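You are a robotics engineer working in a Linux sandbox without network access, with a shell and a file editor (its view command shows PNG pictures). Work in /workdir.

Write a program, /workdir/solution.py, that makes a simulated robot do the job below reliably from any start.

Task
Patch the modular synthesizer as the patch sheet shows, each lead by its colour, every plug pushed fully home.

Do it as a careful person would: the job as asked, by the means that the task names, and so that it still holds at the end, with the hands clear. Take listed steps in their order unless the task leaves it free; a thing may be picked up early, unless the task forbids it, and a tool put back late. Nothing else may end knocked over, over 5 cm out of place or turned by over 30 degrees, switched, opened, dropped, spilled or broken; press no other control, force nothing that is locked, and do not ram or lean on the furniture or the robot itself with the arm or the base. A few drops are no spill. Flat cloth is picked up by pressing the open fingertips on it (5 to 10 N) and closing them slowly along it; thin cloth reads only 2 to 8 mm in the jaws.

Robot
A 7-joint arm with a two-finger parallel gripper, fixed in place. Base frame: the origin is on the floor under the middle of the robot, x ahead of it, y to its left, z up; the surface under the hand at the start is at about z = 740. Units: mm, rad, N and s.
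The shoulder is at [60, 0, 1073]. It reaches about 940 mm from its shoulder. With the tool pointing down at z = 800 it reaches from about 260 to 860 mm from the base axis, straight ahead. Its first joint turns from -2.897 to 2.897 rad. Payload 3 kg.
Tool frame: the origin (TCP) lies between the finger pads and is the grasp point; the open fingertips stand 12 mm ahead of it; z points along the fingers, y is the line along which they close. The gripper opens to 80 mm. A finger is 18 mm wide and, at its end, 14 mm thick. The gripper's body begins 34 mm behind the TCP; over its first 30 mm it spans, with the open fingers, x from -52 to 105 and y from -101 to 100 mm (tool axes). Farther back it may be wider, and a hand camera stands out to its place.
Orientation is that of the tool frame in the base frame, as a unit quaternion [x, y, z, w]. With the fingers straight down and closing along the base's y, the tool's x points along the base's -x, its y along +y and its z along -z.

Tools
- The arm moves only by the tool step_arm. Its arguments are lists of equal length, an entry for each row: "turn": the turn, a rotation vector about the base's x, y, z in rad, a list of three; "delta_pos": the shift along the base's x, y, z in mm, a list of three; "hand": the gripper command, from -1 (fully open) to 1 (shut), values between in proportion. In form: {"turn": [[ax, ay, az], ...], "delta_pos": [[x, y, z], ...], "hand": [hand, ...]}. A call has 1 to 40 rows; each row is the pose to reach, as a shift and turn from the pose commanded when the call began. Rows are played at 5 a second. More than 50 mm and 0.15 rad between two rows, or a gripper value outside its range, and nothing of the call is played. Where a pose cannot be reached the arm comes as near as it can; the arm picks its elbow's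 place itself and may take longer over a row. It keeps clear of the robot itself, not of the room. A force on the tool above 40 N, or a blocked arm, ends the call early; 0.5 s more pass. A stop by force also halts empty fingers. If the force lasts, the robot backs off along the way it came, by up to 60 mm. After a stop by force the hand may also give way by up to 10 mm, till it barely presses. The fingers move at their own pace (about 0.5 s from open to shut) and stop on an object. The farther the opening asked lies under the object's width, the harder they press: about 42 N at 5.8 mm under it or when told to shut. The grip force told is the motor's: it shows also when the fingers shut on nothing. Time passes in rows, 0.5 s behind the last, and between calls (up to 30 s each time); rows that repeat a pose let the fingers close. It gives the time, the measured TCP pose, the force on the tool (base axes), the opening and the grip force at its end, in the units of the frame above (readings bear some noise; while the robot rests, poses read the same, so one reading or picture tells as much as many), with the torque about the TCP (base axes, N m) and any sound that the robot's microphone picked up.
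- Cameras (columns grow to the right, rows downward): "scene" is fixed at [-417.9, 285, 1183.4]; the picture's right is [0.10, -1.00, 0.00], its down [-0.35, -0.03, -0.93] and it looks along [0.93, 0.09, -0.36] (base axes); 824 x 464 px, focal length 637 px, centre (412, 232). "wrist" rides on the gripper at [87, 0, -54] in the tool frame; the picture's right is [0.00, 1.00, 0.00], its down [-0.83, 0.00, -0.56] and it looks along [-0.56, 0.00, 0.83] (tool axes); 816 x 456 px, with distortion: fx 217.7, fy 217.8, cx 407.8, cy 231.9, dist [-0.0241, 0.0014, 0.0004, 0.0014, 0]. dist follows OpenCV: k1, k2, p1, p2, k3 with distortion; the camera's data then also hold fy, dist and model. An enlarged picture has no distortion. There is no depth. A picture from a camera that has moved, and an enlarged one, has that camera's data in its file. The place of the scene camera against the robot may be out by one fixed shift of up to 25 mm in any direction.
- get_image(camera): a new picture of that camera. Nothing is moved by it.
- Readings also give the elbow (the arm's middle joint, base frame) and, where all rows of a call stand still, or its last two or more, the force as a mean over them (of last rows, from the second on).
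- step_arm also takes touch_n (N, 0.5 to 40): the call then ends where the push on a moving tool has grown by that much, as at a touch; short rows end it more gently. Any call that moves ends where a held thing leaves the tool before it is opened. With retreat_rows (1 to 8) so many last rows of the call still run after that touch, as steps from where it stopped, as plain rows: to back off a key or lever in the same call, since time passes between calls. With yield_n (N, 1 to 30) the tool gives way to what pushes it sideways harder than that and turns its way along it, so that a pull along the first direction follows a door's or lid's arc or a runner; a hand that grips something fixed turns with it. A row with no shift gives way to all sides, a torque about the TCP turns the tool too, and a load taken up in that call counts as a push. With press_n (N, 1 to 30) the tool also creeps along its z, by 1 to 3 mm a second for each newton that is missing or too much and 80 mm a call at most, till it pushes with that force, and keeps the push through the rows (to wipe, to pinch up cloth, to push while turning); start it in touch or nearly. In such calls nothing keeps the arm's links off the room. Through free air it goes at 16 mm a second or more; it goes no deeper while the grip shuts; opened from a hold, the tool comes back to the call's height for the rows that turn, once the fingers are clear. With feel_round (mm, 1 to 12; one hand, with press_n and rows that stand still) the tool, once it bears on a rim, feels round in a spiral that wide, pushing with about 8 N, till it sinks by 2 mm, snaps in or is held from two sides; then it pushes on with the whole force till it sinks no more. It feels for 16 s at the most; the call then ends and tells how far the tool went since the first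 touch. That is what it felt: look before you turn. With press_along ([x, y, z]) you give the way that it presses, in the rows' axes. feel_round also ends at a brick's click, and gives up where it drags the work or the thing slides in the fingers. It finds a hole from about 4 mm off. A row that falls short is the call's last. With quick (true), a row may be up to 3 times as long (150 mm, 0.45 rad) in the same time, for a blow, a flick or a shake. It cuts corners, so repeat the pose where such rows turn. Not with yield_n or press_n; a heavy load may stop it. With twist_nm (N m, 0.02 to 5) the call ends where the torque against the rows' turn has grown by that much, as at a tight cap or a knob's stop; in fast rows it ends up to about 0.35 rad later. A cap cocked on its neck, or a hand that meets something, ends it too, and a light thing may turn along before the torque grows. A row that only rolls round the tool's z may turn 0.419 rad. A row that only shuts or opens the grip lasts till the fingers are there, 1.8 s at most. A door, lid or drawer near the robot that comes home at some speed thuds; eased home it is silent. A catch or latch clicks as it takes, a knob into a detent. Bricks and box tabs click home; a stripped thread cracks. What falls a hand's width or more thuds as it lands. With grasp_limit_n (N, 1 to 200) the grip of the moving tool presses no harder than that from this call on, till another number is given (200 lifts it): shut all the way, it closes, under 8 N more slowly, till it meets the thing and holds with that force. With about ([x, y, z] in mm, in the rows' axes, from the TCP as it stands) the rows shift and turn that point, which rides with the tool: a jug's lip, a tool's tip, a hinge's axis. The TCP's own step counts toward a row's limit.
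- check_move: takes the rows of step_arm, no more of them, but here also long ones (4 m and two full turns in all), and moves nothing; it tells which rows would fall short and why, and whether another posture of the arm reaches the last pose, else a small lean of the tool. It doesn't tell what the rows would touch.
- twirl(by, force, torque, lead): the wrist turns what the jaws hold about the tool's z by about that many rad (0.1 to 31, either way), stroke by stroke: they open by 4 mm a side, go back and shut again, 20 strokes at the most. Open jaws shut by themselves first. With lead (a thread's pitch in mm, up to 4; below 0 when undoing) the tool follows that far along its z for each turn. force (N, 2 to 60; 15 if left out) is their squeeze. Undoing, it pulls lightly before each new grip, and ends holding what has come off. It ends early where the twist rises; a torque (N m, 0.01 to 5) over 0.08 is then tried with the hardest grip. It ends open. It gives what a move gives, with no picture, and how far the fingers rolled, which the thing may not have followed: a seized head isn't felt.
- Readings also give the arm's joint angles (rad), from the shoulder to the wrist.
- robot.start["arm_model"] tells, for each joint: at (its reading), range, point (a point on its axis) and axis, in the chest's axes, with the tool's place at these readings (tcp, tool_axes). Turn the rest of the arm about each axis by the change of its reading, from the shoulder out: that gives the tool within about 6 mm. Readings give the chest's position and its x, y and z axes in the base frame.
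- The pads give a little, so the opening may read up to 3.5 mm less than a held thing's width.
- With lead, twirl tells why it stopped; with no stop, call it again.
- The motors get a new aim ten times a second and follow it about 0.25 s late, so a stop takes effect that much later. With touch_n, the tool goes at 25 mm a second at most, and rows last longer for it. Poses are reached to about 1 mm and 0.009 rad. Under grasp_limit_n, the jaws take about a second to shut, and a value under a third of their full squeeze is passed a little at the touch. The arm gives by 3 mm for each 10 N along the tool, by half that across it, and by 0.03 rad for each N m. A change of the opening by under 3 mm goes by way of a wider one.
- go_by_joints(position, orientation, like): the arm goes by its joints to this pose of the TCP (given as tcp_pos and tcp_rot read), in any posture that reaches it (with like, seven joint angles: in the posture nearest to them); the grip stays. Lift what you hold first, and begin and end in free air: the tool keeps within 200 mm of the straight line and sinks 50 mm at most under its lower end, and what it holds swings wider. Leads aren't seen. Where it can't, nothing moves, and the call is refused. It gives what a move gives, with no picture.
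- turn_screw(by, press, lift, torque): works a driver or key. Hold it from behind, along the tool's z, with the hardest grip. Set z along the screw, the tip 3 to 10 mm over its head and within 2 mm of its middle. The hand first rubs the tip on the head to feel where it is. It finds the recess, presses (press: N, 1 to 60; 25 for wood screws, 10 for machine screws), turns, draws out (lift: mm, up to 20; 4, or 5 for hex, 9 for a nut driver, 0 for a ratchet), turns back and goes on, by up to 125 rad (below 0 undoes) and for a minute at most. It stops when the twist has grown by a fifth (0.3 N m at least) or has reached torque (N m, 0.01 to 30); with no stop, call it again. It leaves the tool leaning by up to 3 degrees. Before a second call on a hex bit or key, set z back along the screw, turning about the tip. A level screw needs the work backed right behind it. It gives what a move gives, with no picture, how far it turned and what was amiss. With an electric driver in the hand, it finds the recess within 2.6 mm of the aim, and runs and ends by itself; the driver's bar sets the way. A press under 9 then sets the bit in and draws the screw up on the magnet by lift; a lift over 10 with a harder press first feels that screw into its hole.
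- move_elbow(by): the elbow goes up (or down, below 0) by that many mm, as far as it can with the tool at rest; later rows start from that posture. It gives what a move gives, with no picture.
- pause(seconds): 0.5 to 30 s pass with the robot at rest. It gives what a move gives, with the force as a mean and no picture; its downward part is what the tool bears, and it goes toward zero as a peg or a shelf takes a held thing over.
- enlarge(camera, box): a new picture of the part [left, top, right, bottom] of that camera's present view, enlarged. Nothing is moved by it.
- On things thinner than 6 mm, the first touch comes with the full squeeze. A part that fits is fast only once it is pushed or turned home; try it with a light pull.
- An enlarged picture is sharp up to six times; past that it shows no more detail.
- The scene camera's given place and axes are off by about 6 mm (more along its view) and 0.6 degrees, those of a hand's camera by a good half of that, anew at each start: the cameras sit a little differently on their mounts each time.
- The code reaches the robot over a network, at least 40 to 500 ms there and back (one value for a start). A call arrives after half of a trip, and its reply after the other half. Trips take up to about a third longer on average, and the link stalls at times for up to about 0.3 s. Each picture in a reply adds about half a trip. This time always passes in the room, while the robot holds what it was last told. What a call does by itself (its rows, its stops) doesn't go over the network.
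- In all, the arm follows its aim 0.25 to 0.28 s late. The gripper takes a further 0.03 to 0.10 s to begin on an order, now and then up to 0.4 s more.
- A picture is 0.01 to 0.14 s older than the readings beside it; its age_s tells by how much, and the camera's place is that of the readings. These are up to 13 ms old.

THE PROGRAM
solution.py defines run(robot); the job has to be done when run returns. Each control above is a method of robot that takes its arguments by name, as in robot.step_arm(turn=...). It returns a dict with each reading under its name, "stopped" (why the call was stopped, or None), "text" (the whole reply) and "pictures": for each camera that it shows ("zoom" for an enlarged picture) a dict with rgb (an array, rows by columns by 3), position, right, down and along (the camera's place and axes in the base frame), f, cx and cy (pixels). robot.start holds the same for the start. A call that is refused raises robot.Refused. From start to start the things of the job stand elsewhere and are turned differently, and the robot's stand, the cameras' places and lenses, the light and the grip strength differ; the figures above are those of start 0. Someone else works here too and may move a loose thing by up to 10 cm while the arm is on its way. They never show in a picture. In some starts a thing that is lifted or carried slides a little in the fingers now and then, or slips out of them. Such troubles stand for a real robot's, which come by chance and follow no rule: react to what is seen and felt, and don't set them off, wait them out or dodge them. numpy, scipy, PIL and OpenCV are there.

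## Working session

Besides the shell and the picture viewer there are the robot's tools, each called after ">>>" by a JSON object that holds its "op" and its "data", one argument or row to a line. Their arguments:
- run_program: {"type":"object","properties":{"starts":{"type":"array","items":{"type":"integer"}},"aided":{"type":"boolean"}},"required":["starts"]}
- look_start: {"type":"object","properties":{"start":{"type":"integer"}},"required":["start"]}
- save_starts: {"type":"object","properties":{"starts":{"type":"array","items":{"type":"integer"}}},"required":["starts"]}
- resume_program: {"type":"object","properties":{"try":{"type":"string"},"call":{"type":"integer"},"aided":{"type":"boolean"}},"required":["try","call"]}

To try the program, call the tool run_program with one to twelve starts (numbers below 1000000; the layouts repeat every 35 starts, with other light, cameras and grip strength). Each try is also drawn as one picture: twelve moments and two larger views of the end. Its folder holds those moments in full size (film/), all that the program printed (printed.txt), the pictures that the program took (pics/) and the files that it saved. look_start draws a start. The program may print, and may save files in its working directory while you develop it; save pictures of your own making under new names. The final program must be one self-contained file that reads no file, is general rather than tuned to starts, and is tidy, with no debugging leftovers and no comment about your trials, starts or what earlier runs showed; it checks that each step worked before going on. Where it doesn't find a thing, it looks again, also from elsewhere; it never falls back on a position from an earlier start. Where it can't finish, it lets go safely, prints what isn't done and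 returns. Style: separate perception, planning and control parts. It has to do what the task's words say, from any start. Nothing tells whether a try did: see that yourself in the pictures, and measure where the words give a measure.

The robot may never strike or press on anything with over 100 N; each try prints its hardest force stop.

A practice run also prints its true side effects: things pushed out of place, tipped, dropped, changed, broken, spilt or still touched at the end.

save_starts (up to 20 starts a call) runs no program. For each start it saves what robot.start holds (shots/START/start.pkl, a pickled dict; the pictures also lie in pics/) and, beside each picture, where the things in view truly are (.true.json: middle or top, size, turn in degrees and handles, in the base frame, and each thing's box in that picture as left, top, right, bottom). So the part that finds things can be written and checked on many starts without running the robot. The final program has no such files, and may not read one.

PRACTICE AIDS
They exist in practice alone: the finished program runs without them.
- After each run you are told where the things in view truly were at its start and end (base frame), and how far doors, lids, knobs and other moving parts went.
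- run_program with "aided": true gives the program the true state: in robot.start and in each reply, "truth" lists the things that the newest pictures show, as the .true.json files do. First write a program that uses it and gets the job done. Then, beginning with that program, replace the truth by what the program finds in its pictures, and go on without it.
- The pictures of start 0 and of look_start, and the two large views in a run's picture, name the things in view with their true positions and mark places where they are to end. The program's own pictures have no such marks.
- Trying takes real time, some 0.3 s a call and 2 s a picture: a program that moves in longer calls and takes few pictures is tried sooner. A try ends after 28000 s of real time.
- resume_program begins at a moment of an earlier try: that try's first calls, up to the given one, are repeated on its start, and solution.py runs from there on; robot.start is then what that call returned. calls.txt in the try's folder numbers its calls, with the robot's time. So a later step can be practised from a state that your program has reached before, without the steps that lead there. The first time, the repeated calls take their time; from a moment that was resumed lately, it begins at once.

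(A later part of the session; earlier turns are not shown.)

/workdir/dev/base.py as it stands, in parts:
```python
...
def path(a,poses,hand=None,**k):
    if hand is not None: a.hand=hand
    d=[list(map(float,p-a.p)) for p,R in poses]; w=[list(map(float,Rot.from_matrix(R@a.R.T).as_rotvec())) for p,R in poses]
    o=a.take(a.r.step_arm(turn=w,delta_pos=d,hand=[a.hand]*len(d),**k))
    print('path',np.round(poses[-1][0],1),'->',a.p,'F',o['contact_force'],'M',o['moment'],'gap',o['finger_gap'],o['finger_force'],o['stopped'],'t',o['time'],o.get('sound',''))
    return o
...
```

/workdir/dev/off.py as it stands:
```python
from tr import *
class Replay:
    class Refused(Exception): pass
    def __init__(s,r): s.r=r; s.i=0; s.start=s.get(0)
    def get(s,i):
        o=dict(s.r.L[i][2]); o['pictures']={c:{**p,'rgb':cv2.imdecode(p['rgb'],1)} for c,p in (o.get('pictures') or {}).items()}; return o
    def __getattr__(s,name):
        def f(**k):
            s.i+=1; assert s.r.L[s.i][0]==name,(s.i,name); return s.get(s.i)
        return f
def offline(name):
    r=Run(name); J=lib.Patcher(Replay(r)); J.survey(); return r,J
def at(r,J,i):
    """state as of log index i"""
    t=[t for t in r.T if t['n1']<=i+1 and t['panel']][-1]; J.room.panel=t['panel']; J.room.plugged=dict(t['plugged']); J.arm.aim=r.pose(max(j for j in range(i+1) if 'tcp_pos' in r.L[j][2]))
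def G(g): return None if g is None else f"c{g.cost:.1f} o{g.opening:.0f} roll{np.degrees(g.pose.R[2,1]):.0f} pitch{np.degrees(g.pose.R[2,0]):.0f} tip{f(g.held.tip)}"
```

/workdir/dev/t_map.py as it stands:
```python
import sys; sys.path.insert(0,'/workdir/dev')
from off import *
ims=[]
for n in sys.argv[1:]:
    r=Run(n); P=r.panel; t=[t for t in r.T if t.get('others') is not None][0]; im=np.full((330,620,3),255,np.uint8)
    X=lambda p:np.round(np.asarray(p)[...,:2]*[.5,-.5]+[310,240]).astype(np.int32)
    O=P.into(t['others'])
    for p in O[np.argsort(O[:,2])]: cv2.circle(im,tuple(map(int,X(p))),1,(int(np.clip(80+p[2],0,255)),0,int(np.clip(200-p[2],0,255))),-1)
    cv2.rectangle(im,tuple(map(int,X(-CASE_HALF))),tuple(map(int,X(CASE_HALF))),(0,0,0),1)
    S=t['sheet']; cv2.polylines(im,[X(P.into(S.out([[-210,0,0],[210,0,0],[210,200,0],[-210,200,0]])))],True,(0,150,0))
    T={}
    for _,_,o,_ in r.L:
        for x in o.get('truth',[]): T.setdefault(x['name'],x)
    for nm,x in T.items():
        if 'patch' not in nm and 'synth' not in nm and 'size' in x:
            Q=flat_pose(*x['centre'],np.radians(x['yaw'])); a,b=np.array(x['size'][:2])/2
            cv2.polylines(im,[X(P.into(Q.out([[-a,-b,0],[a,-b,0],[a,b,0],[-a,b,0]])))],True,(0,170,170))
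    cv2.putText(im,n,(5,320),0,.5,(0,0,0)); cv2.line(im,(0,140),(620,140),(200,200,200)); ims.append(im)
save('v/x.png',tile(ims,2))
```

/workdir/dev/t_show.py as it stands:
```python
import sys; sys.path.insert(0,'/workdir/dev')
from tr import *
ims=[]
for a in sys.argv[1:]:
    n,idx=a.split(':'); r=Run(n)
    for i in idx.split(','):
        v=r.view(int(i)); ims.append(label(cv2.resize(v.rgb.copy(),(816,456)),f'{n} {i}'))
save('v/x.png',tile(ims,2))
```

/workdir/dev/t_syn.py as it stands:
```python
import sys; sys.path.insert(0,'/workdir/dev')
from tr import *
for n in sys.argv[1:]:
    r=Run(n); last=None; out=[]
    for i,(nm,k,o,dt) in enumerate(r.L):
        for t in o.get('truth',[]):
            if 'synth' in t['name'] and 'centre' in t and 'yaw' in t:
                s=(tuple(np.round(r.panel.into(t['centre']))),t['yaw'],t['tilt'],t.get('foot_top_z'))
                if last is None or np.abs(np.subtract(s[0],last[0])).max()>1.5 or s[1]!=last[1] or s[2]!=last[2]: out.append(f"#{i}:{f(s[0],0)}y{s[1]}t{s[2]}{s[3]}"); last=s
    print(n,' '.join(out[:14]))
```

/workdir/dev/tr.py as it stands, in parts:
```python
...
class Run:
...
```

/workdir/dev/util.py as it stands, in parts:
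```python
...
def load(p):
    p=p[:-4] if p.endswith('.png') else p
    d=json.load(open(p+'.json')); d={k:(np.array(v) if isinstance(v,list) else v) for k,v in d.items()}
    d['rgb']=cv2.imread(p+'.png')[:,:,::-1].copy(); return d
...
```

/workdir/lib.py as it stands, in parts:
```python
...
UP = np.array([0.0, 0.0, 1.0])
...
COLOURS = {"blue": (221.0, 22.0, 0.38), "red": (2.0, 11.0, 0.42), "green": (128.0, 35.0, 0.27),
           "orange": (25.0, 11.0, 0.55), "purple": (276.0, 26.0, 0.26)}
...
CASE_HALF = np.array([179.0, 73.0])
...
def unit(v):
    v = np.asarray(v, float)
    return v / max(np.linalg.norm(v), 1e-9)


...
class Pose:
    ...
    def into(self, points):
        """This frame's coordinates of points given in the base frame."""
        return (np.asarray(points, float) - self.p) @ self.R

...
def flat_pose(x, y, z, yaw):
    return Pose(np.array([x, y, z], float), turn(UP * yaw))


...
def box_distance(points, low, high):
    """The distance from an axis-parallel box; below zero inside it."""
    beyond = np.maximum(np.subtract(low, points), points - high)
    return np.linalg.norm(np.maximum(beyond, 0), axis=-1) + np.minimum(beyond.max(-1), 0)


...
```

>>> {"op": "run_program", "data": {
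  "starts": [134,106,137,114],
  "aided": true
}}

```text
start 134: the program crashed; ended at 2404 s after 1165 calls; force stops 0; side effects: orange patch a is still touched; picture: runs/033_start134/film.png
truly, at the start (base frame, mm): blue patch lead middle [732.0, 163.0, 743.0]; blue patch plug middle [620.0, 188.0, 745.0], turned -89.0 degrees; blue patch plug middle [624.0, 118.0, 746.0], turned -77.0 degrees; red patch lead middle [604.0, 137.0, 742.0]; red patch plug middle [512.0, 203.0, 745.0], turned -113.0 degrees; red patch plug middle [494.0, 161.0, 745.0], turned -114.0 degrees; green patch lead middle [432.0, -51.0, 742.0]; green patch plug middle [441.0, 143.0, 745.0], turned 174.0 degrees; green patch plug middle [422.0, -245.0, 745.0], turned 174.0 degrees; orange patch lead middle [554.0, -288.0, 742.0]; orange patch plug middle [444.0, -315.0, 745.0], turned -64.0 degrees; orange patch plug middle [464.0, -356.0, 745.0], turned -65.0 degrees; purple patch lead middle [546.0, -465.0, 742.0]; purple patch plug middle [447.0, -411.0, 745.0], turned -107.0 degrees; purple patch plug middle [433.0, -455.0, 745.0], turned -107.0 degrees; modular synthesizer middle [596.0, -98.0, 768.0], turned -85.0 degrees
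truly, at the end (base frame, mm): blue patch lead middle [627.0, 72.0, 810.0]; blue patch plug middle [596.0, 53.0, 803.0], turned -5.0 degrees; blue patch plug middle [603.0, -13.0, 803.0], turned 27.0 degrees; red patch lead middle [609.0, -1.0, 825.0]; red patch plug middle [609.0, -78.0, 803.0], turned -32.0 degrees; red patch plug middle [547.0, -18.0, 803.0], turned -10.0 degrees; green patch lead middle [595.0, -36.0, 844.0]; green patch plug middle [572.0, 17.0, 803.0], turned -142.0 degrees; green patch plug middle [615.0, -144.0, 803.0], turned -15.0 degrees; orange patch lead middle [546.0, -341.0, 767.0]; orange patch plug middle [472.0, -246.0, 767.0], turned -96.0 degrees; orange patch plug middle [621.0, -431.0, 746.0], turned -83.0 degrees; purple patch lead middle [617.0, -192.0, 880.0]; purple patch plug middle [559.0, -149.0, 803.0], turned 86.0 degrees; purple patch plug middle [596.0, -246.0, 803.0], turned 177.0 degrees; modular synthesizer middle [598.0, -96.0, 768.0], turned -85.0 degrees
ine 1565, in travel
    raise Setback("the lead is caught")
<run_path>.Setback: the lead is caught

During handling of the above exception, another exception occurred:

Traceback (most recent call last):
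  File "solution.py", line 2048, in run
    try: _run(robot)
         ~~~~^^^^^^^
  File "solution.py", line 1962, in run
    undone = patcher.work()
  File "solution.py", line 1941, in work
    self.patch_lead(colour)
    ~~~~~~~~~~~~~~~^^^^^^^^
  File "solution.py", line 1922, in patch_lead
    self.recover(setback)
    ~~~~~~~~~~~~^^^^^^^^^
  File "solution.py", line 1906, in recover
    self.put_down()
    ~~~~~~~~~~~~~^^
  File "solution.py", line 2032, in g
    res=f(*a,**k); return res
  File "solution.py", line 1867, in put_down
    self.travel(pose.shifted(UP * 50))
    ~~~~~~~~~~~^^^^^^^^^^^^^^^^^^^^^^^
  File "solution.py", line 1560, in travel
    snag = snag_on_way(CRUISE) and snag_on_way(CRUISE + 70)
           ~~~~~~~~~~~^^^^^^^^
  File "solution.py", line 1554, in snag_on_way
    return self.carry(*route(self.room, self.arm.aim, target, hand_points(12.0), self.anchor(self.lead), lowest))
           ~~~~~~~~~~^^^^^^^^^^^^^^^^^^^^^^^^^^^^^^^^^^^^^^^^^^^^^^^^^^^^^^^^^^^^^^^^^^^^^^^^^^^^^^^^^^^^^^^^^^^^
  File "solution.py", line 2032, in g
    res=f(*a,**k); return res
  File "solution.py", line 1581, in carry
    arm.retrace(2)
    ~~~~~~~~~~~^^^
  File "solution.py", line 1243, in retrace
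    self.go(*self.trail[-2::-1][:rows])
    ~~~~~~~^^^^^^^^^^^^^^^^^^^^^^^^^^^^
  File "solution.py", line 1234, in go
    stopped = self.move(*targets, **options)
  File "solution.py", line 1230, in move
    return self.play(poses + poses[-1:] * settle, **options)
           ~~~~~~~~~^^^^^^^^^^^^^^^^^^^^^^^^^^^^^^^^^^^^^^^^
  File "solution.py", line 1217, in play
    self.call(self.robot.step_arm, **self.rows(part), **options)
    ~~~~~~~~~^^^^^^^^^^^^^^^^^^^^^^^^^^^^^^^^^^^^^^^^^^^^^^^^^^^
  File "solution.py", line 1208, in call
    self.note(control(**arguments))
              ~~~~~~~^^^^^^^^^^^^^
  File "solution.py", line 1979, in f
    if s.log[-1][2].get('time',0)>s.log[0][2]['time']+2400: raise TimeoutError('dev limit')
                                                            ^^^^^^^^^^^^^^^^^^^^^^^^^^^^^^^
TimeoutError: dev limit

start 106: the program ran to its end; ended at 989 s after 429 calls; force stops 1, the hardest at 40 N; side effects: none; picture: runs/033_start106/film.png
truly, at the start (base frame, mm): blue patch lead middle [330.0, 573.0, 742.0]; blue patch plug middle [237.0, 510.0, 745.0], turned -44.0 degrees; blue patch plug middle [269.0, 478.0, 745.0], turned -44.0 degrees; red patch lead middle [264.0, 419.0, 742.0]; red patch plug middle [163.0, 368.0, 745.0], turned -51.0 degrees; red patch plug middle [192.0, 332.0, 745.0], turned -51.0 degrees; green patch lead middle [348.0, 142.0, 742.0]; green patch plug middle [202.0, 270.0, 745.0], turned -134.0 degrees; green patch plug middle [494.0, 15.0, 745.0], turned -134.0 degrees; orange patch lead middle [677.0, 148.0, 742.0]; purple patch lead middle [790.0, 20.0, 742.0]; purple patch plug middle [677.0, 14.0, 745.0], turned -75.0 degrees; purple patch plug middle [689.0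, -30.0, 745.0], turned -75.0 degrees; address label middle [143.0, 564.0, 815.0], turned -45.0 degrees; label feeder middle [161.0, 583.0, 777.0], turned -45.0 degrees; modular synthesizer middle [434.0, 237.0, 768.0], turned -49.0 degrees
truly, at the end (base frame, mm): blue patch lead middle [400.0, 388.0, 836.0]; blue patch plug middle [389.0, 308.0, 803.0], turned -4.0 degrees; blue patch plug middle [346.0, 357.0, 803.0], turned 25.0 degrees; red patch lead middle [390.0, 312.0, 839.0]; red patch plug middle [347.0, 271.0, 803.0], turned 102.0 degrees; red patch plug middle [432.0, 258.0, 803.0], turned -135.0 degrees; green patch lead middle [406.0, 285.0, 835.0]; green patch plug middle [347.0, 313.0, 803.0], turned -20.0 degrees; green patch plug middle [475.0, 208.0, 803.0], turned -39.0 degrees; orange patch lead middle [433.0, 155.0, 818.0]; orange patch plug middle [390.0, 221.0, 803.0], turned 138.0 degrees; orange patch plug middle [519.0, 158.0, 803.0], turned 119.0 degrees; purple patch lead middle [520.0, 184.0, 865.0]; purple patch plug middle [433.0, 171.0, 803.0], turned 102.0 degrees; purple patch plug middle [520.0, 114.0, 803.0], turned -60.0 degrees; modular synthesizer middle [434.0, 237.0, 768.0], turned -49.0 degrees
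                                                                                                                                                                                                                                                                                                                                                                                                                                                                                                                                                                                                                                                                                                                                                                                                                                                                                                                                                                                                                                                                                                                                                                                                                                                                                                                                                                                                                                                                                                                                                                                                                                                                                                                                                                                                                                                                                                                                                                                                                                                                                                                                                                                                                                                                                                                                                                                                                                                                                                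                                                                                 
RESULT 10 t 988.6

start 137: the program ran to its end; ended at 1282 s after 543 calls; force stops 1, the hardest at 40 N; side effects: none; picture: runs/033_start137/film.png
truly, at the start (base frame, mm): blue patch lead middle [503.0, 248.0, 743.0]; blue patch plug middle [400.0, 294.0, 745.0], turned -103.0 degrees; blue patch plug middle [389.0, 249.0, 745.0], turned -98.0 degrees; red patch lead middle [544.0, 198.0, 743.0]; red patch plug middle [433.0, 188.0, 745.0], turned -73.0 degrees; red patch plug middle [442.0, 146.0, 745.0], turned -74.0 degrees; green patch lead middle [335.0, -34.0, 742.0]; green patch plug middle [326.0, 160.0, 745.0], turned 180.0 degrees; green patch plug middle [344.0, -228.0, 745.0], turned 180.0 degrees; orange patch lead middle [445.0, -304.0, 742.0]; orange patch plug middle [329.0, -297.0, 745.0], turned -64.0 degrees; orange patch plug middle [349.0, -338.0, 745.0], turned -64.0 degrees; purple patch lead middle [544.0, -508.0, 742.0]; purple patch plug middle [471.0, -421.0, 745.0], turned -128.0 degrees; purple patch plug middle [442.0, -457.0, 745.0], turned -129.0 degrees; modular synthesizer middle [507.0, -105.0, 768.0], turned -94.0 degrees
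truly, at the end (base frame, mm): blue patch lead middle [576.0, 46.0, 830.0]; blue patch plug middle [526.0, -23.0, 803.0], turned -139.0 degrees; blue patch plug middle [530.0, 43.0, 803.0], turned -63.0 degrees; red patch lead middle [521.0, -6.0, 836.0]; red patch plug middle [521.0, -89.0, 803.0], turned -139.0 degrees; red patch plug middle [470.0, -19.0, 803.0], turned -137.0 degrees; green patch lead middle [463.0, -42.0, 834.0]; green patch plug middle [500.0, 11.0, 803.0], turned 140.0 degrees; green patch plug middle [516.0, -154.0, 803.0], turned 24.0 degrees; orange patch lead middle [447.0, -176.0, 843.0]; orange patch plug middle [465.0, -84.0, 803.0], turned 110.0 degrees; orange patch plug middle [511.0, -220.0, 803.0], turned -179.0 degrees; purple patch lead middle [526.0, -191.0, 836.0]; purple patch plug middle [460.0, -150.0, 803.0], turned 113.0 degrees; purple patch plug middle [480.0, -252.0, 803.0], turned -87.0 degrees; modular synthesizer middle [507.0, -105.0, 768.0], turned -94.0 degrees
                                                                                                                                                                                                                                                                                                                                                                                                                                                                                                                                                                                                                                                                                                                                                                                                                                                                                                                                                                                                                                                                                                                                                                                                                                                                                                                                                                                                                     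                                                                                                                                                                                                                                                                                                                                                                                                                                                                                                                                                                                                                                                                                                                                                                                                                                                                                                                                                                                                                                                                                                                                                           
RESULT 10 t 1281.7

start 114: the program ran to its end; ended at 1074 s after 452 calls; force stops 0; side effects: none; picture: runs/033_start114/film.png
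truly, at the start (base frame, mm): blue patch lead middle [315.0, 739.0, 744.0]; blue patch plug middle [232.0, 662.0, 745.0], turned -29.0 degrees; blue patch plug middle [272.0, 640.0, 745.0], turned -29.0 degrees; red patch lead middle [266.0, 624.0, 742.0]; red patch plug middle [191.0, 540.0, 745.0], turned -30.0 degrees; red patch plug middle [231.0, 517.0, 745.0], turned -30.0 degrees; green patch lead middle [284.0, 316.0, 742.0]; green patch plug middle [144.0, 451.0, 745.0], turned -137.0 degrees; green patch plug middle [423.0, 182.0, 745.0], turned -137.0 degrees; orange patch lead middle [721.0, 311.0, 754.0]; orange patch plug middle [655.0, 244.0, 745.0], turned -6.0 degrees; orange patch plug middle [701.0, 239.0, 745.0], turned -6.0 degrees; purple patch lead middle [750.0, 240.0, 742.0]; purple patch plug middle [686.0, 143.0, 745.0], turned -10.0 degrees; purple patch plug middle [731.0, 135.0, 745.0], turned -10.0 degrees
truly, at the end (base frame, mm): blue patch lead middle [423.0, 551.0, 864.0]; blue patch plug middle [420.0, 466.0, 803.0], turned -12.0 degrees; blue patch plug middle [387.0, 523.0, 803.0], turned 37.0 degrees; red patch lead middle [435.0, 474.0, 827.0]; red patch plug middle [371.0, 438.0, 803.0], turned 11.0 degrees; red patch plug middle [452.0, 408.0, 803.0], turned 148.0 degrees; green patch lead middle [397.0, 394.0, 810.0]; green patch plug middle [380.0, 479.0, 803.0], turned -28.0 degrees; green patch plug middle [485.0, 351.0, 803.0], turned -49.0 degrees; orange patch lead middle [437.0, 314.0, 828.0]; orange patch plug middle [518.0, 294.0, 803.0], turned 133.0 degrees; orange patch plug middle [404.0, 380.0, 803.0], turned -145.0 degrees; purple patch lead middle [531.0, 307.0, 843.0]; purple patch plug middle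 [436.0, 323.0, 803.0], turned 93.0 degrees; purple patch plug middle [511.0, 250.0, 803.0], turned -52.0 degrees; modular synthesizer middle [450.0, 387.0, 768.0], turned -60.0 degrees
                                                                                                                                                                                                                                                                                                                                                                                                                                                                                                                                                                                                                                                                                                                                                                                                                                                                                                                                                                                                                                                                                                                                                                                                                                                                                                                                                                                                                                                                                                                                                                                                                                                                                                                                                                                                                                                                                                                                                                                                                                                                                                                                                                                                                                                                                                      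                                                                                                                                                                                                                                                                          
RESULT 10 t 1074.2
```

```bash
cd /workdir && python3 dev/s.py 033_start134 | cut -c1-900 | head -24; python3 dev/s.py 033_start106 033_start137 033_start114 | grep -E "==|<<|odd|!" | cut -c1-260
```

```text
== 033_start134
L0.88,0.85 c3.1 c1.6 c1.4 grip#33 roll up(0,0.1,0.89) IN#48t82
L0.72 c2.2 <<The blue lead: the plug is not as it was seen.>> overlook#68 L0.68 c1.8 <<The blue lead: the plug is not as it was seen.>> overlook#77 L0.82 c2.2 grip#87 roll up(3,0.1,0.86) IN#101t185
L0.88,0.84 c0.0 grip#115 roll up(5,0.0,0.93) IN#129t252
L0.87 c0.8 c0.7 grip#149 roll up(6,-0.0,0.93) IN#163t329
L0.88 c0.2 grip#177 roll up(1,0.0,0.86) IN#191t397
L0.89 c3.1 place[-296.1,-106.9] unplug#216 lay_out#219 overlook#225 up(1,0.1,0.88) IN#230t500
L0.91 c0.0 grip#244 roll up(9,0.0,0.90) IN#258t574
L0.84,0.81 c0.0 grip#273 carry#275 carry#277 pull_clear#278 overlook#284 roll! roll! roll! roll! <<The orange lead: no plug of this lead shows between the jaws.>> place[296.1,-106.9] put_down#299 overlook#302 L0.85,0.76 c2.4 c0.2 grip#312 carry#314 carry#316 pull_clear#316 pull_clear#316 pull_clear#316 roll! carry#318 carry#320 pull_clear#320 pull_clear#320 pull_clear#320 roll! carry#322 carry#324 pull_clear#324 pull_clear#324 pull_clear#324 roll! carry#326 carry#328 pull_clear#328 pull_clear#328 pull_clear#328 roll! <<The orange lead: the lead is caught.>> place[296.1,-106.9] carry#330 carry#332 pull_clear#332 pull_clear#332 pull_clear#332 put_down#335 overlook#340 L0.82 c0.0 grip#350 carry#352 carry#354 pull_clear#354 pull_clear#354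 pull_clear#354 roll! carry#356 carry#358 pull_clear#358 pull_clear#358 pull_clear#358 roll! carry#360 carry#362 pull_clear#362 pull_clear#362 pull_clear#36
L0.90 c0.0 grip#600 roll up(11,0.0,0.90) IN#614t1284
inspect{} L0.90 c0.0 grip#636 carry#638 carry#640 pull_clear#640 pull_clear#640 pull_clear#640 roll! carry#642 carry#644 pull_clear#644 pull_clear#644 pull_clear#644 roll! carry#646 carry#648 pull_clear#648 pull_clear#648 pull_clear#648 roll! carry#650 carry#652 pull_clear#652 pull_clear#652 pull_clear#652 roll! <<The orange lead: the lead is caught.>> place[327.,-60.] carry#654 carry#656 pull_clear#656 pull_clear#656 pull_clear#656 put_down#659 overlook#662 L0.89 c0.0 grip#672 carry#674 carry#676 pull_clear#676 pull_clear#676 pull_clear#676 roll! carry#678 carry#680 pull_clear#680 pull_clear#680 pull_clear#680 roll! carry#682 carry#684 pull_clear#684 pull_clear#684 pull_clear#684 roll! carry#686 carry#688 pull_clear#688 pull_clear#688 pull_clear#688 roll! <<The orange lead: the lead is caught.>> place[327.,-60.] carry#690 carry#692 pull_clear#692 pull_clear#692 pull_clear#692 put_down#6
odd: 34:move_e 66:move_e 263:move_e
== 033_start106
inspect{} <<The patch is done.>> <<real time 1273 s, calls 430>> <<RESULT 10 t 988.6>>
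odd: 91:40N 241:move_e 272:move_e 299:move_e 371:move_e
== 033_start137
L0.88,0.85 c13.7 c4.5 grip#93 roll up(5,0.9,0.80)! roll roll up(5,0.9,0.66)! roll up(5,-0.3,0.55) IN#140t333
<<The red lead: the plug gave way in the jaws.>> place[-271.1,-106.9] carry#143 put_down#148 overlook#152 L0.88,0.84 c0.0 c3.8 c0.0 grip#163 roll up(5,0.1,0.90) IN#179t436
L0.95 c2.8 c2.6 <<The green lead: something is under the hand.>> overlook#295 L0.92 c4.0 place[-296.1,-106.9] unplug#310 lay_out#313 up(1,-0.0,0.80) IN#320t776
L0.89 c0.2 grip#335! <<The green lead: the jaws did not get hold of the plug.>> overlook#338 L0.87 c1.4 grip#348 roll up(9,0.1,0.86) IN#362t871
L0.92 c0.1 <<The orange lead: the plug is not as it was seen.>> overlook#410 L0.86 c1.2 grip#420 roll up(8,-0.0,0.83) IN#434t1029
inspect{} <<The patch is done.>> <<real time 1609 s, calls 544>> <<RESULT 10 t 1281.7>>
odd: 66:thud 94:thud 150:move_e 153:move_e 279:move_e 333:40N 377:move_e 534:move_e
== 033_start114
L0.86,0.86 None c5.3 c8.3 <<The blue lead: something is under the hand.>> overlook#37 L0.87,0.78 c6.8 None c9.8 <<The blue lead: something is under the hand.>> overlook#51 L0.85,0.82 c9.3 None c9.2 grip#61 roll up(0,0.0,0.92) IN#76t140
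inspect{} <<The patch is done.>> <<real time 1308 s, calls 453>> <<RESULT 10 t 1074.2>>
odd: 22:move_e 25:move_e 62:move_e 132:move_e
```

View /workdir/runs/033_start134/film.png

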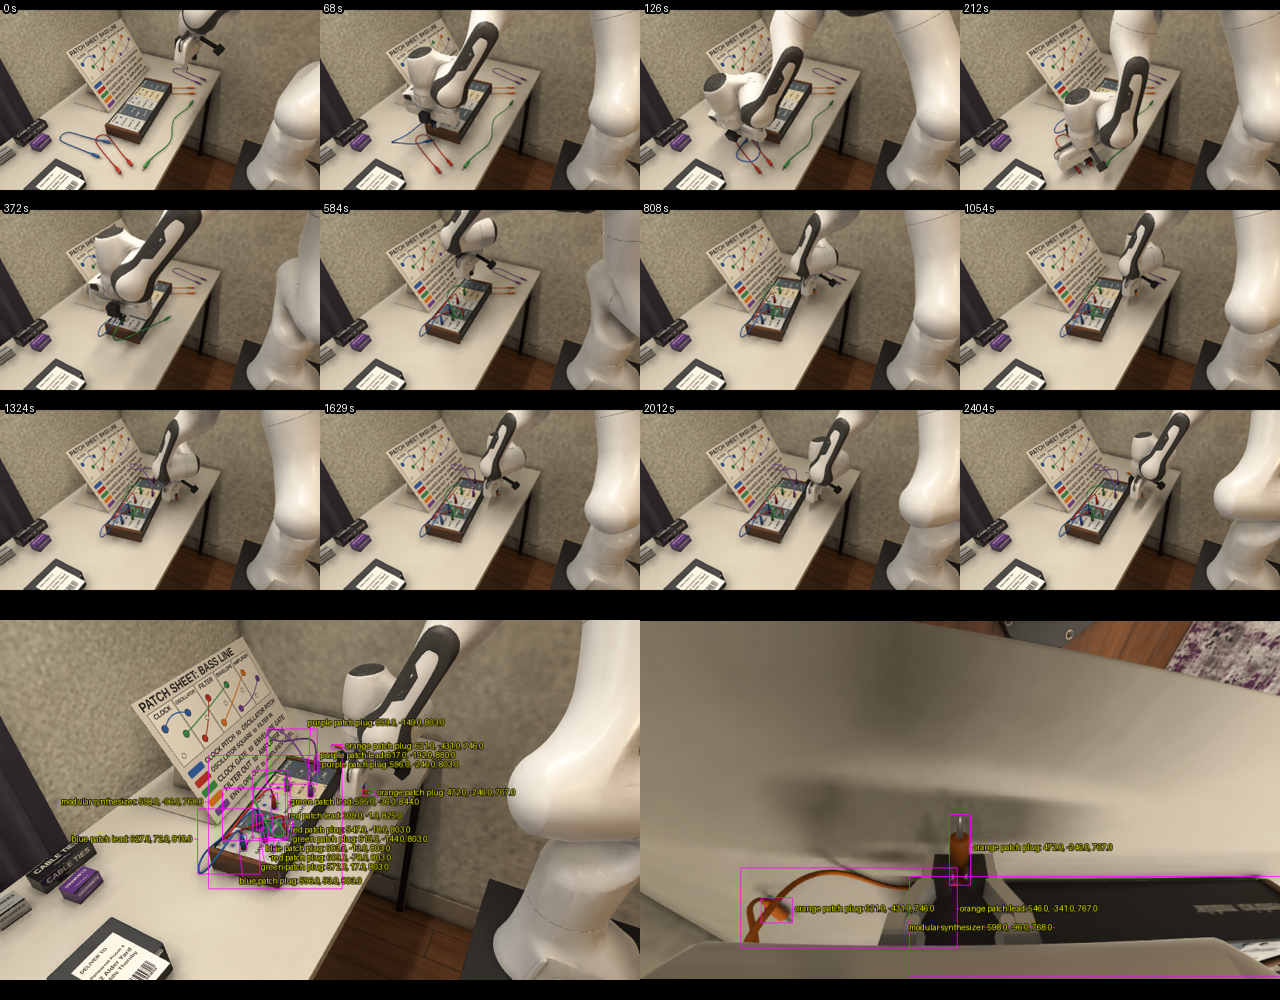

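```bash
cd /workdir && python3 dev/calls.py 033_start134 272-299 312-317| cut -c1-200; cat dev/t_pull.py; python3 dev/t_map.py 033_start134
```

```text
272 t605 r1 d(0,0,0) h1.00 lim=6.0 -> (242.6,-139.8,-39.8) y-69 z(0,-0) F(1,0,0) g10.2/11  |o(13.9,-0.3,7.5)t90 z745
273 t606 r3 d(0,0,12) h1.00 lim=200.0 -> (241.8,-139.5,-28.4) y-69 z(0,-0) F(-1,1,0) g9.7/22  |o(14.0,-0.0,6.9)t90 z757
274 t610 r23 d(-29,95,142) h1.00 touch=3.5 -> (242.1,-139.4,31.4) y-69 z(0,-0) F(-1,1,-1) g9.7/22 stopped in row 3:  |o(13.2,-0.1,6.7)t90 z817
275 t611 r2 d(0,0,-59) h1.00  -> (243.1,-139.8,-27.7) y-69 z(0,0) F(0,-1,-1) g9.9/22  |o(13.7,0.1,7.6)t90 z757
276 t614 r27 d(-29,95,142) h1.00 touch=3.5 -> (242.5,-139.1,34.7) y-69 z(0,0) F(-1,0,-1) g9.9/22 stopped in row 3:  |o(13.7,-0.5,7.0)t90 z820
277 t616 r2 d(0,0,-32) h1.00  -> (242.6,-139.9,3.7) y-69 z(0,0) F(-0,-0,2) g9.9/22  |o(13.9,-0.3,7.0)t90 z789
278 t632 r13 d(71,248,214) h1.00 touch=11.0 -> (313.9,106.1,211.1) y-69 z(-0,-1) F(-4,-2,-7) g10.5/23  |o(10.1,-0.0,2.5)t169 z1001
279 t642 r18 d(-99,-153,-103) h1.00 touch=3.5 -> (214.3,-44.1,112.7) y180 z(0,-0) F(-0,-0,0) g10.4/22  |o(10.1,0.1,2.0)t168 z903
280 enlarge
281 t650 r16 d(-124,-25,86) h1.00 touch=3.5 -> (90.0,-70.4,199.3) y-90 z(-0,0) F(1,0,0) g10.4/22  |o(9.8,0.1,2.6)t168 z989
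282 enlarge
283 get_image
284 enlarge
285 t660 r15 d(135,86,-86) h1.00 touch=3.5 -> (224.2,15.4,111.8) y-171 z(-0,-0) F(-0,0,0) g10.4/22  |o(9.7,-0.5,2.1)t169 z902
286 enlarge
287 t665 r6 d(-5,30,0) h1.00 touch=3.5 -> (220.1,45.3,113.5) y-171 z(-0,-0) F(1,-0,0) g10.4/23  |o(10.2,0.1,1.8)t169 z904
288 enlarge
289 enlarge
290 t670 r6 d(-1,1,0) h1.00 touch=3.5 -> (220.1,45.5,112.5) y-171 z(0,-0) F(0,-0,-0) g10.4/22  |o(10.2,-0.1,1.8)t169 z903
291 enlarge
292 enlarge
293 t675 r6 d(5,-30,0) h1.00 touch=3.5 -> (225.1,15.1,112.7) y-171 z(-0,-0) F(1,0,-1) g10.4/22  |o(9.6,-0.3,2.0)t169 z903
294 enlarge
295 enlarge
296 t687 r26 d(59,-29,-104) h1.00 touch=3.5 -> (285.2,-14.1,7.6) y-29 z(-0,-0) F(-0,-0,-0) g10.4/23  |o(10.4,-0.1,1.9)t169 z798
297 t689 r10 d(0,0,-50) h1.00 touch=3.0 -> (282.6,-12.4,-16.3) y-29 z(-0,-0) F(-0,0,3) g10.4/23 stopped in row 7:  |o(10.4,0.3,2.0)t169 z774
298 t690 r1 d(0,0,0) h0.50  -> (282.4,-12.9,-16.7) y-29 z(-0,-0) F(-0,0,0) g20.1/0  
299 t692 r4 d(0,0,60) h0.50  -> (280.6,-12.6,42.3) y-29 z(-0,-0) F(1,-0,-1) g20.1/0  

312 t716 r3 d(0,0,12) h1.00 lim=200.0 -> (146.1,-78.2,-28.3) y-96 z(0,0) F(3,4,-2) g10.3/22  |o(11.4,0.5,7.0)t90 z757
313 t718 r19 d(79,95,142) h1.00 touch=3.5 -> (146.2,-78.5,2.7) y-96 z(0,0) F(2,2,-2) g10.2/21 stopped in row 2:  |o(11.1,-0.4,6.0)t111 z789
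314 t719 r2 d(0,0,-31) h1.00  -> (146.2,-79.2,-26.6) y-96 z(0,0) F(-1,-2,1) g10.2/21  |o(11.4,-0.3,5.7)t111 z760
315 t722 r23 d(79,95,142) h1.00 touch=3.5 -> (147.1,-78.7,1.4) y-96 z(0,0) F(1,1,-3) g10.2/22 stopped in row 2:  |o(11.0,-0.5,5.7)t111 z788
316 t722 r1 d(0,0,-30) h1.00  -> (147.2,-79.7,-28.2) y-96 z(0,0) F(-1,-2,0) g10.2/21  |o(11.0,-0.2,6.1)t111 z758
317 t727 r19 d(74,125,142) h1.00 touch=3.5 -> (146.6,-79.7,-0.0) y-96 z(0,0) F(1,1,-3) g10.1/21 stopped in row 2:  |o(10.9,0.2,6.3)t111 z786

import sys,time; sys.path.insert(0,'/workdir/dev')
from off import *
for n,calls in (('029_start58',(299,373,464)),('029_start60',(286,383)),('031_start49',(32,55)),('031_start46',(32,)),('030_start49',(32,)),('025_start30',(103,)),('024_start33',(96,))):
    r,J=offline(n)
    for c in calls:
        at(r,J,c+1); P=J.room.panel; taut=r.pose(c); side=np.sign(P.into(taut.p+200*unit(r.L[c][2]['contact_force']))[0]); t0=time.time()
        ps=plan_pull(J.room,r.pose(c+1),taut.p,side,None); print(n,c,f(P.into(taut.p),0),side,[f(P.into(p.p),0) for p in ps[:1]+ps[-1:]],len(ps),'turn %.1f'%turning(taut,ps[0]) if ps else '','%.1fs'%(time.time()-t0))
```

View /workdir/v/x.png

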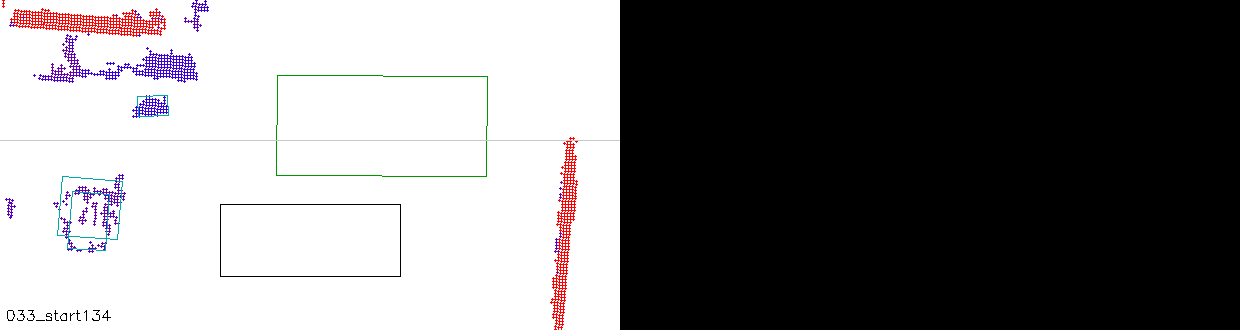

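```bash
cd /workdir && cat dev/off.py dev/t_map.py; python3 dev/t_show.py 033_start134:270,286,309 ; cp v/x.png v/y.png
```

```text
from tr import *
class Replay:
    class Refused(Exception): pass
    def __init__(s,r): s.r=r; s.i=0; s.start=s.get(0)
    def get(s,i):
        o=dict(s.r.L[i][2]); o['pictures']={c:{**p,'rgb':cv2.imdecode(p['rgb'],1)} for c,p in (o.get('pictures') or {}).items()}; return o
    def __getattr__(s,name):
        def f(**k):
            s.i+=1; assert s.r.L[s.i][0]==name,(s.i,name); return s.get(s.i)
        return f
def offline(name):
    r=Run(name); J=lib.Patcher(Replay(r)); J.survey(); return r,J
def at(r,J,i):
    """state as of log index i"""
    t=[t for t in r.T if t['n1']<=i+1 and t['panel']][-1]; J.room.panel=t['panel']; J.room.plugged=dict(t['plugged']); J.arm.aim=r.pose(max(j for j in range(i+1) if 'tcp_pos' in r.L[j][2]))
def G(g): return None if g is None else f"c{g.cost:.1f} o{g.opening:.0f} roll{np.degrees(g.pose.R[2,1]):.0f} pitch{np.degrees(g.pose.R[2,0]):.0f} tip{f(g.held.tip)}"
import sys; sys.path.insert(0,'/workdir/dev')
from off import *
ims=[]
for n in sys.argv[1:]:
    r=Run(n); P=r.panel; t=[t for t in r.T if t.get('others') is not None][0]; im=np.full((330,620,3),255,np.uint8)
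    X=lambda p:np.round(np.asarray(p)[...,:2]*[.5,-.5]+[310,240]).astype(np.int32)
    O=P.into(t['others'])
    for p in O[np.argsort(O[:,2])]: cv2.circle(im,tuple(map(int,X(p))),1,(int(np.clip(80+p[2],0,255)),0,int(np.clip(200-p[2],0,255))),-1)
    cv2.rectangle(im,tuple(map(int,X(-CASE_HALF))),tuple(map(int,X(CASE_HALF))),(0,0,0),1)
    S=t['sheet']; cv2.polylines(im,[X(P.into(S.out([[-210,0,0],[210,0,0],[210,200,0],[-210,200,0]])))],True,(0,150,0))
    T={}
    for _,_,o,_ in r.L:
        for x in o.get('truth',[]): T.setdefault(x['name'],x)
    for nm,x in T.items():
        if 'patch' not in nm and 'synth' not in nm and 'size' in x:
            Q=flat_pose(*x['centre'],np.radians(x['yaw'])); a,b=np.array(x['size'][:2])/2
            cv2.polylines(im,[X(P.into(Q.out([[-a,-b,0],[a,-b,0],[a,b,0],[-a,b,0]])))],True,(0,170,170))
    cv2.putText(im,n,(5,320),0,.5,(0,0,0)); cv2.line(im,(0,140),(620,140),(200,200,200)); ims.append(im)
save('v/x.png',tile(ims,2))Traceback (most recent call last):
  File "/workdir/dev/t_show.py", line 7, in <module>
    v=r.view(int(i)); ims.append(label(cv2.resize(v.rgb.copy(),(816,456)),f'{n} {i}'))
  File "/workdir/dev/tr.py", line 25, in view
    P=s.L[i][2]['pictures']; p=dict(P[cam or ('zoom' if 'zoom' in P else 'wrist')]); p['rgb']=cv2.imdecode(p['rgb'],1); v=View(p,s.mount); v.idx=i; return v
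                                    ~^^^^^^^^^^^^^^^^^^^^^^^^^^^^^^^^^^^^^^^^^^^^^
KeyError: 'wrist'
```

```bash
cd /workdir && python3 - <<'E'
import sys; sys.path.insert(0,'dev')
from tr import *
r=Run('033_start134')
print([(i,r.L[i][0]) for i in range(255,345) if r.L[i][0] in('enlarge','get_image')])
E
```

```text
[(255, 'enlarge'), (256, 'enlarge'), (265, 'enlarge'), (267, 'enlarge'), (269, 'enlarge'), (280, 'enlarge'), (282, 'enlarge'), (283, 'get_image'), (284, 'enlarge'), (286, 'enlarge'), (288, 'enlarge'), (289, 'enlarge'), (291, 'enlarge'), (292, 'enlarge'), (294, 'enlarge'), (295, 'enlarge'), (302, 'enlarge'), (304, 'enlarge'), (306, 'enlarge'), (308, 'enlarge'), (338, 'enlarge'), (339, 'get_image'), (340, 'enlarge'), (342, 'enlarge'), (344, 'enlarge')]
```

```bash
cd /workdir && python3 dev/t_show.py 033_start134:265,283,306,339 && echo ok
```

```text
ok
```

View /workdir/v/x.png

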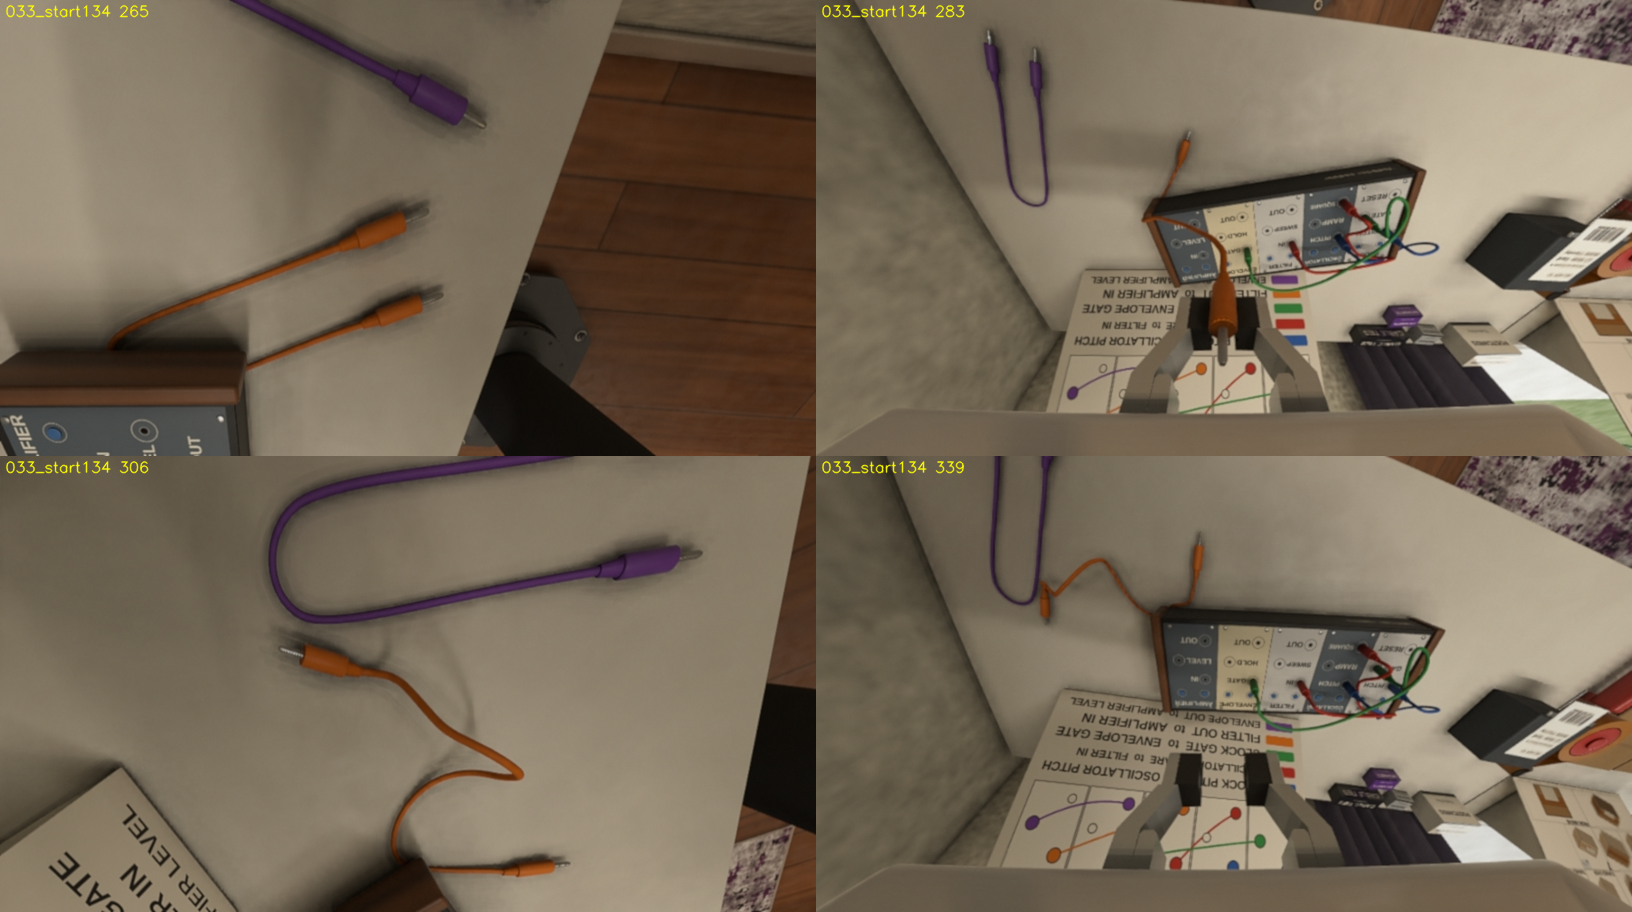

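```bash
cd /workdir && python3 dev/t_syn.py 033_start134 | cut -c1-600; cat dev/x_pin.py; cat dev/resume.py; ls shots | head -50 | tr '\n' ' '
```

```text
033_start134 #0:(1,-0,-24)y-85.0t0[740.0, 797.0] #279:(7,25,-24)y-76.0t0[740.0, 796.0] #313:(5,18,-24)y-78.0t0[740.0, 796.0] #387:(5,18,-24)y-79.0t0[740.0, 796.0] #459:(5,16,-24)y-79.0t0[740.0, 796.0] #495:(4,15,-24)y-80.0t0[740.0, 796.0] #709:(4,13,-24)y-80.0t0[740.0, 796.0] #711:(4,13,-24)y-81.0t0[740.0, 796.0] #781:(3,11,-24)y-81.0t0[740.0, 796.0] #817:(3,10,-24)y-82.0t0[740.0, 796.0] #899:(2,8,-24)y-82.0t0[740.0, 796.0] #935:(2,8,-24)y-83.0t0[740.0, 796.0] #1005:(1,6,-24)y-83.0t0[740.0, 796.0] #1041:(0,5,-24)y-84.0t0[740.0, 796.0]


def _run(robot):
    J=Patcher(robot); J.survey(); A=J.arm; P=J.room.panel
    def syn(): return [(fmt(P.into(t['centre'])[:2]),t['yaw'],t['foot_top_z'][1]) for t in A.reading.get('truth',[]) if 'synth' in t['name']]
    T={}
    for e in _REC[0].log:
        for t in e[2].get('truth',[]): T.setdefault(t['name'],t)
    def near(c):
        C=P.into(T[c+' patch lead']['corners'])[:,:2]; H=cv2.convexHull(C.astype(np.float32))[:,0]
        return box_distance(np.vstack([np.linspace(a,b,200) for a,b in zip(H,np.roll(H,1,0))]),-CASE_HALF,CASE_HALF).min()
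    J.lead=min(('red','orange'),key=near)
    place=min(J.sightings[J.lead],key=lambda s:np.linalg.norm(s[0]-T[J.lead+' patch lead']['centre']))
    plugs,views=J.look_for_plugs(J.lead,*place)
    for plug in sorted(plugs[:2],key=lambda p:_WHICH*abs(P.into(p.middle)[0])):
        g=plan_grasp(J.room,plug,J.clutter(plug,views),[])
        if g: break
    J.pick_up(g,plug,views); print('X picked',J.lead,fmt(P.into(plug.middle)),syn())
    for k in range(3):
        snag=J.carry(A.aim.at_height(P.p[2]+340))
        print('X up',snag and (fmt(P.into(snag[0])),snag[1]),syn())
        if not snag: break
        poses=plan_pull(J.room,A.aim,*snag,None); print('X plan',[fmt(P.into(p.p)) for p in poses[:1]+poses[-1:]],poses and round(turning(A.aim,poses[0]),1))
        if poses:
            for q in interpolate([A.aim,poses[0]],25.0,0.14)+interpolate([poses[0],poses[-1]],7.0,0.1):
                A.move(q); print('X  ',fmt(P.into(A.pose.p)),fmt(A.force@P.R),syn()) if np.linalg.norm(A.force)>2.5 else None
                if np.linalg.norm(A.force)>11: A.go(poses[0]); break
_WHICH=-1
"""usage: resume.py RUN CALL snippet.py  -> builds solution.py that restores the state at CALL and runs snippet's go(J)"""
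import sys,pickle,base64,subprocess
run,call,snip=sys.argv[1],int(sys.argv[2]),sys.argv[3]
T=pickle.load(open(f'/workdir/runs/{run}/trace.pkl','rb'))
t=dict([t for t in T if t['n1']<=call+1][-1]); print(t['name'],t['n1']-1)
t['others']=next((x['others'] for x in T if x.get('others') is not None),None); t['args']=t['res']=None
open('/workdir/dev/_state.py','w').write(f'''

import base64 as _b64
_S=_pk.loads(_b64.b64decode({base64.b64encode(pickle.dumps(t))!r}))
def _back(v): return None if v is None else (Plug if v[0]=='Plug' else Pose)(*v[1:])
def _run(robot):
    robot.start=dict(robot.start); robot.start['pictures']={{'wrist':robot._r.get_image(camera='wrist')['pictures']['wrist']}}; robot.log.clear(); robot._add('start',{{}},robot.start,0)
    J=Patcher(robot); _JOB[0]=J; J.camera.mount=_S['mount']; J.gains=_S['gains']; J.room=Room(_back(_S['panel']),_back(_S['sheet']),_back(_S.get('brink') or ('Pose',_back(_S['panel']).out([0,-220,-52]),_S['panel'][2]))); J.room.plugged=_S['plugged']
    if _S['others'] is not None: J.room.others=cKDTree(_S['others'])
    J.patch={{'blue':(0,3),'red':(5,6),'green':(1,9),'orange':(8,12),'purple':(11,13)}}; J.sightings=_S.get('sightings') or {{c:[] for c in J.patch}}
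    J.lead=_S.get('lead'); J.failed=[_back(x) for x in _S.get('failed',[])]
    J.held=_back(_S['held']); J.arm.aim=_back(_S['aim']); J.arm.opening=_S.get('opening',0.0 if J.held else 22.0)
    go(J)
'''+open(snip).read())
subprocess.run(['/workdir/dev/b.sh','dev/_state.py'])
0 1 10 11 12 13 14 15 16 17 18 19 2 20 21 22 23 24 25 26 27 28 29 3 30 31 32 33 34 4 5 6 7 8 9 
```

```bash
cd /workdir && cat > dev/t_pins.py <<'E'
import sys,json,glob; sys.path.insert(0,'dev')
from tr import *
ims=[]
for n in range(35):
    T=[]
    for fn in glob.glob(f'shots/{n}/**/*.true.json',recursive=True):
        j=json.load(open(fn)); T+=j if isinstance(j,list) else j.get('things',j.get('truth',[]))
    S=[t for t in T if 'synth' in t['name']]
    if not S: print(n,'no synth'); continue
    P=flat_pose(*S[0]['centre'],np.radians(S[0]['yaw']))
    for c in COLOURS:
        if c=='green': continue
        pl={tuple(t['centre']):t for t in T if t['name'].startswith(c) and 'plug' in t['name']}
        ld=[t for t in T if t['name']==c+' patch lead']
        if len(pl)<2 or not ld:
            if c in('red','orange'): print(n,c,'plugs unseen')
            continue
        a,b=[np.array(k,float) for k in list(pl)[:2]]
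        d=np.cross(UP,unit(b-a)); d*=np.sign(d@(np.array(ld[0]['centre'])-a)); d[2]=0; w=np.linalg.norm(b-a)/2; leg=(396-np.pi*w)/2
        e=unit(b-a); m=(a+b)/2+d*leg
        U=np.vstack([np.linspace(a,a+d*leg,80),[m-e*w*np.cos(t)+d*w*np.sin(t) for t in np.linspace(0,np.pi,40)],np.linspace(b+d*leg,b,80)])
        L=P.into(U)[:,:2]; D=box_distance(L,-CASE_HALF,CASE_HALF)
        if abs(L[0,0])>abs(L[-1,0]): L=L[::-1]; D=D[::-1]
        k=np.flatnonzero(D<0)
        if len(k): print(n,c,'inner plug',L[0].round(),'outer',L[-1].round(),'enters',L[k[0]].round(),'leaves',L[k[-1]].round(),'len',2*len(k),'depth %.0f'%-D.min())
E
python3 dev/t_pins.py
```

```text
1 no synth
2 no synth
3 no synth
6 no synth
7 orange plugs unseen
8 orange plugs unseen
11 no synth
13 no synth
14 red inner plug [-245.  -59.] outer [-266.  -39.] enters [-179.    9.] leaves [-178.   52.] len 116 depth 31
15 no synth
18 red inner plug [-252.  -32.] outer [-287.   -2.] enters [-178.   54.] leaves [-162.   72.] len 26 depth 9
21 orange plugs unseen
23 orange inner plug [228. -71.] outer [270. -55.] enters [179.  62.] leaves [175.  72.] len 12 depth 3
24 no synth
25 orange inner plug [216. -84.] outer [259. -70.] enters [179.  29.] leaves [165.  72.] len 48 depth 10
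26 no synth
28 orange plugs unseen
29 no synth
30 no synth
32 orange inner plug [ 204. -164.] outer [ 243. -141.] enters [151. -72.] leaves [179. -29.] len 170 depth 59
33 no synth
```

```bash
cd /workdir && python3 dev/s.py 033_start137 | cut -c1-330 | sed -n '2,20p'; python3 dev/t_syn.py 033_start137 | cut -c1-400
```

```text
L0.88,0.84 c0.2 c3.1 c0.2 grip#31 roll up(0,0.0,0.86) IN#45t85
L0.89 c1.2 grip#65 roll up(3,0.1,0.69) IN#79t163
L0.88,0.85 c13.7 c4.5 grip#93 roll up(5,0.9,0.80)! roll roll up(5,0.9,0.66)! roll up(5,-0.3,0.55) IN#140t333
<<The red lead: the plug gave way in the jaws.>> place[-271.1,-106.9] carry#143 put_down#148 overlook#152 L0.88,0.84 c0.0 c3.8 c0.0 grip#163 roll up(5,0.1,0.90) IN#179t436
L- place[-296.1,-106.9] unplug#204 lay_out#207 up(5,0.0,0.89) IN#214t523
L0.86 c0.9 grip#228 roll up(6,0.1,0.89) IN#242t595
L0.88 c0.7 grip#256 roll up(1,0.1,0.83) IN#270t665
L0.95 c2.8 c2.6 <<The green lead: something is under the hand.>> overlook#295 L0.92 c4.0 place[-296.1,-106.9] unplug#310 lay_out#313 up(1,-0.0,0.80) IN#320t776
L0.89 c0.2 grip#335! <<The green lead: the jaws did not get hold of the plug.>> overlook#338 L0.87 c1.4 grip#348 roll up(9,0.1,0.86) IN#362t871
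L0.92 c0.0 grip#376 roll up(12,0.0,0.82) IN#391t938
L0.92 c0.1 <<The orange lead: the plug is not as it was seen.>> overlook#410 L0.86 c1.2 grip#420 roll up(8,-0.0,0.83) IN#434t1029
L0.82,0.79 c0.0 grip#448 roll up(13,-0.0,0.76) IN#462t1096
L0.71 c7.6 place[321.1,-106.9] unplug#487 lay_out#490 up(13,0.0,0.77) IN#497t1185
L0.80 c0.0 grip#511 roll up(11,-0.1,0.83) IN#527t1253
inspect{} <<The patch is done.>> <<real time 1609 s, calls 544>> <<RESULT 10 t 1281.7>>
odd: 66:thud 94:thud 150:move_e 153:move_e 279:move_e 333:40N 377:move_e 534:move_e
033_start137 #0:(1,-1,-25)y-94.0t0[740.0, 796.0]
```

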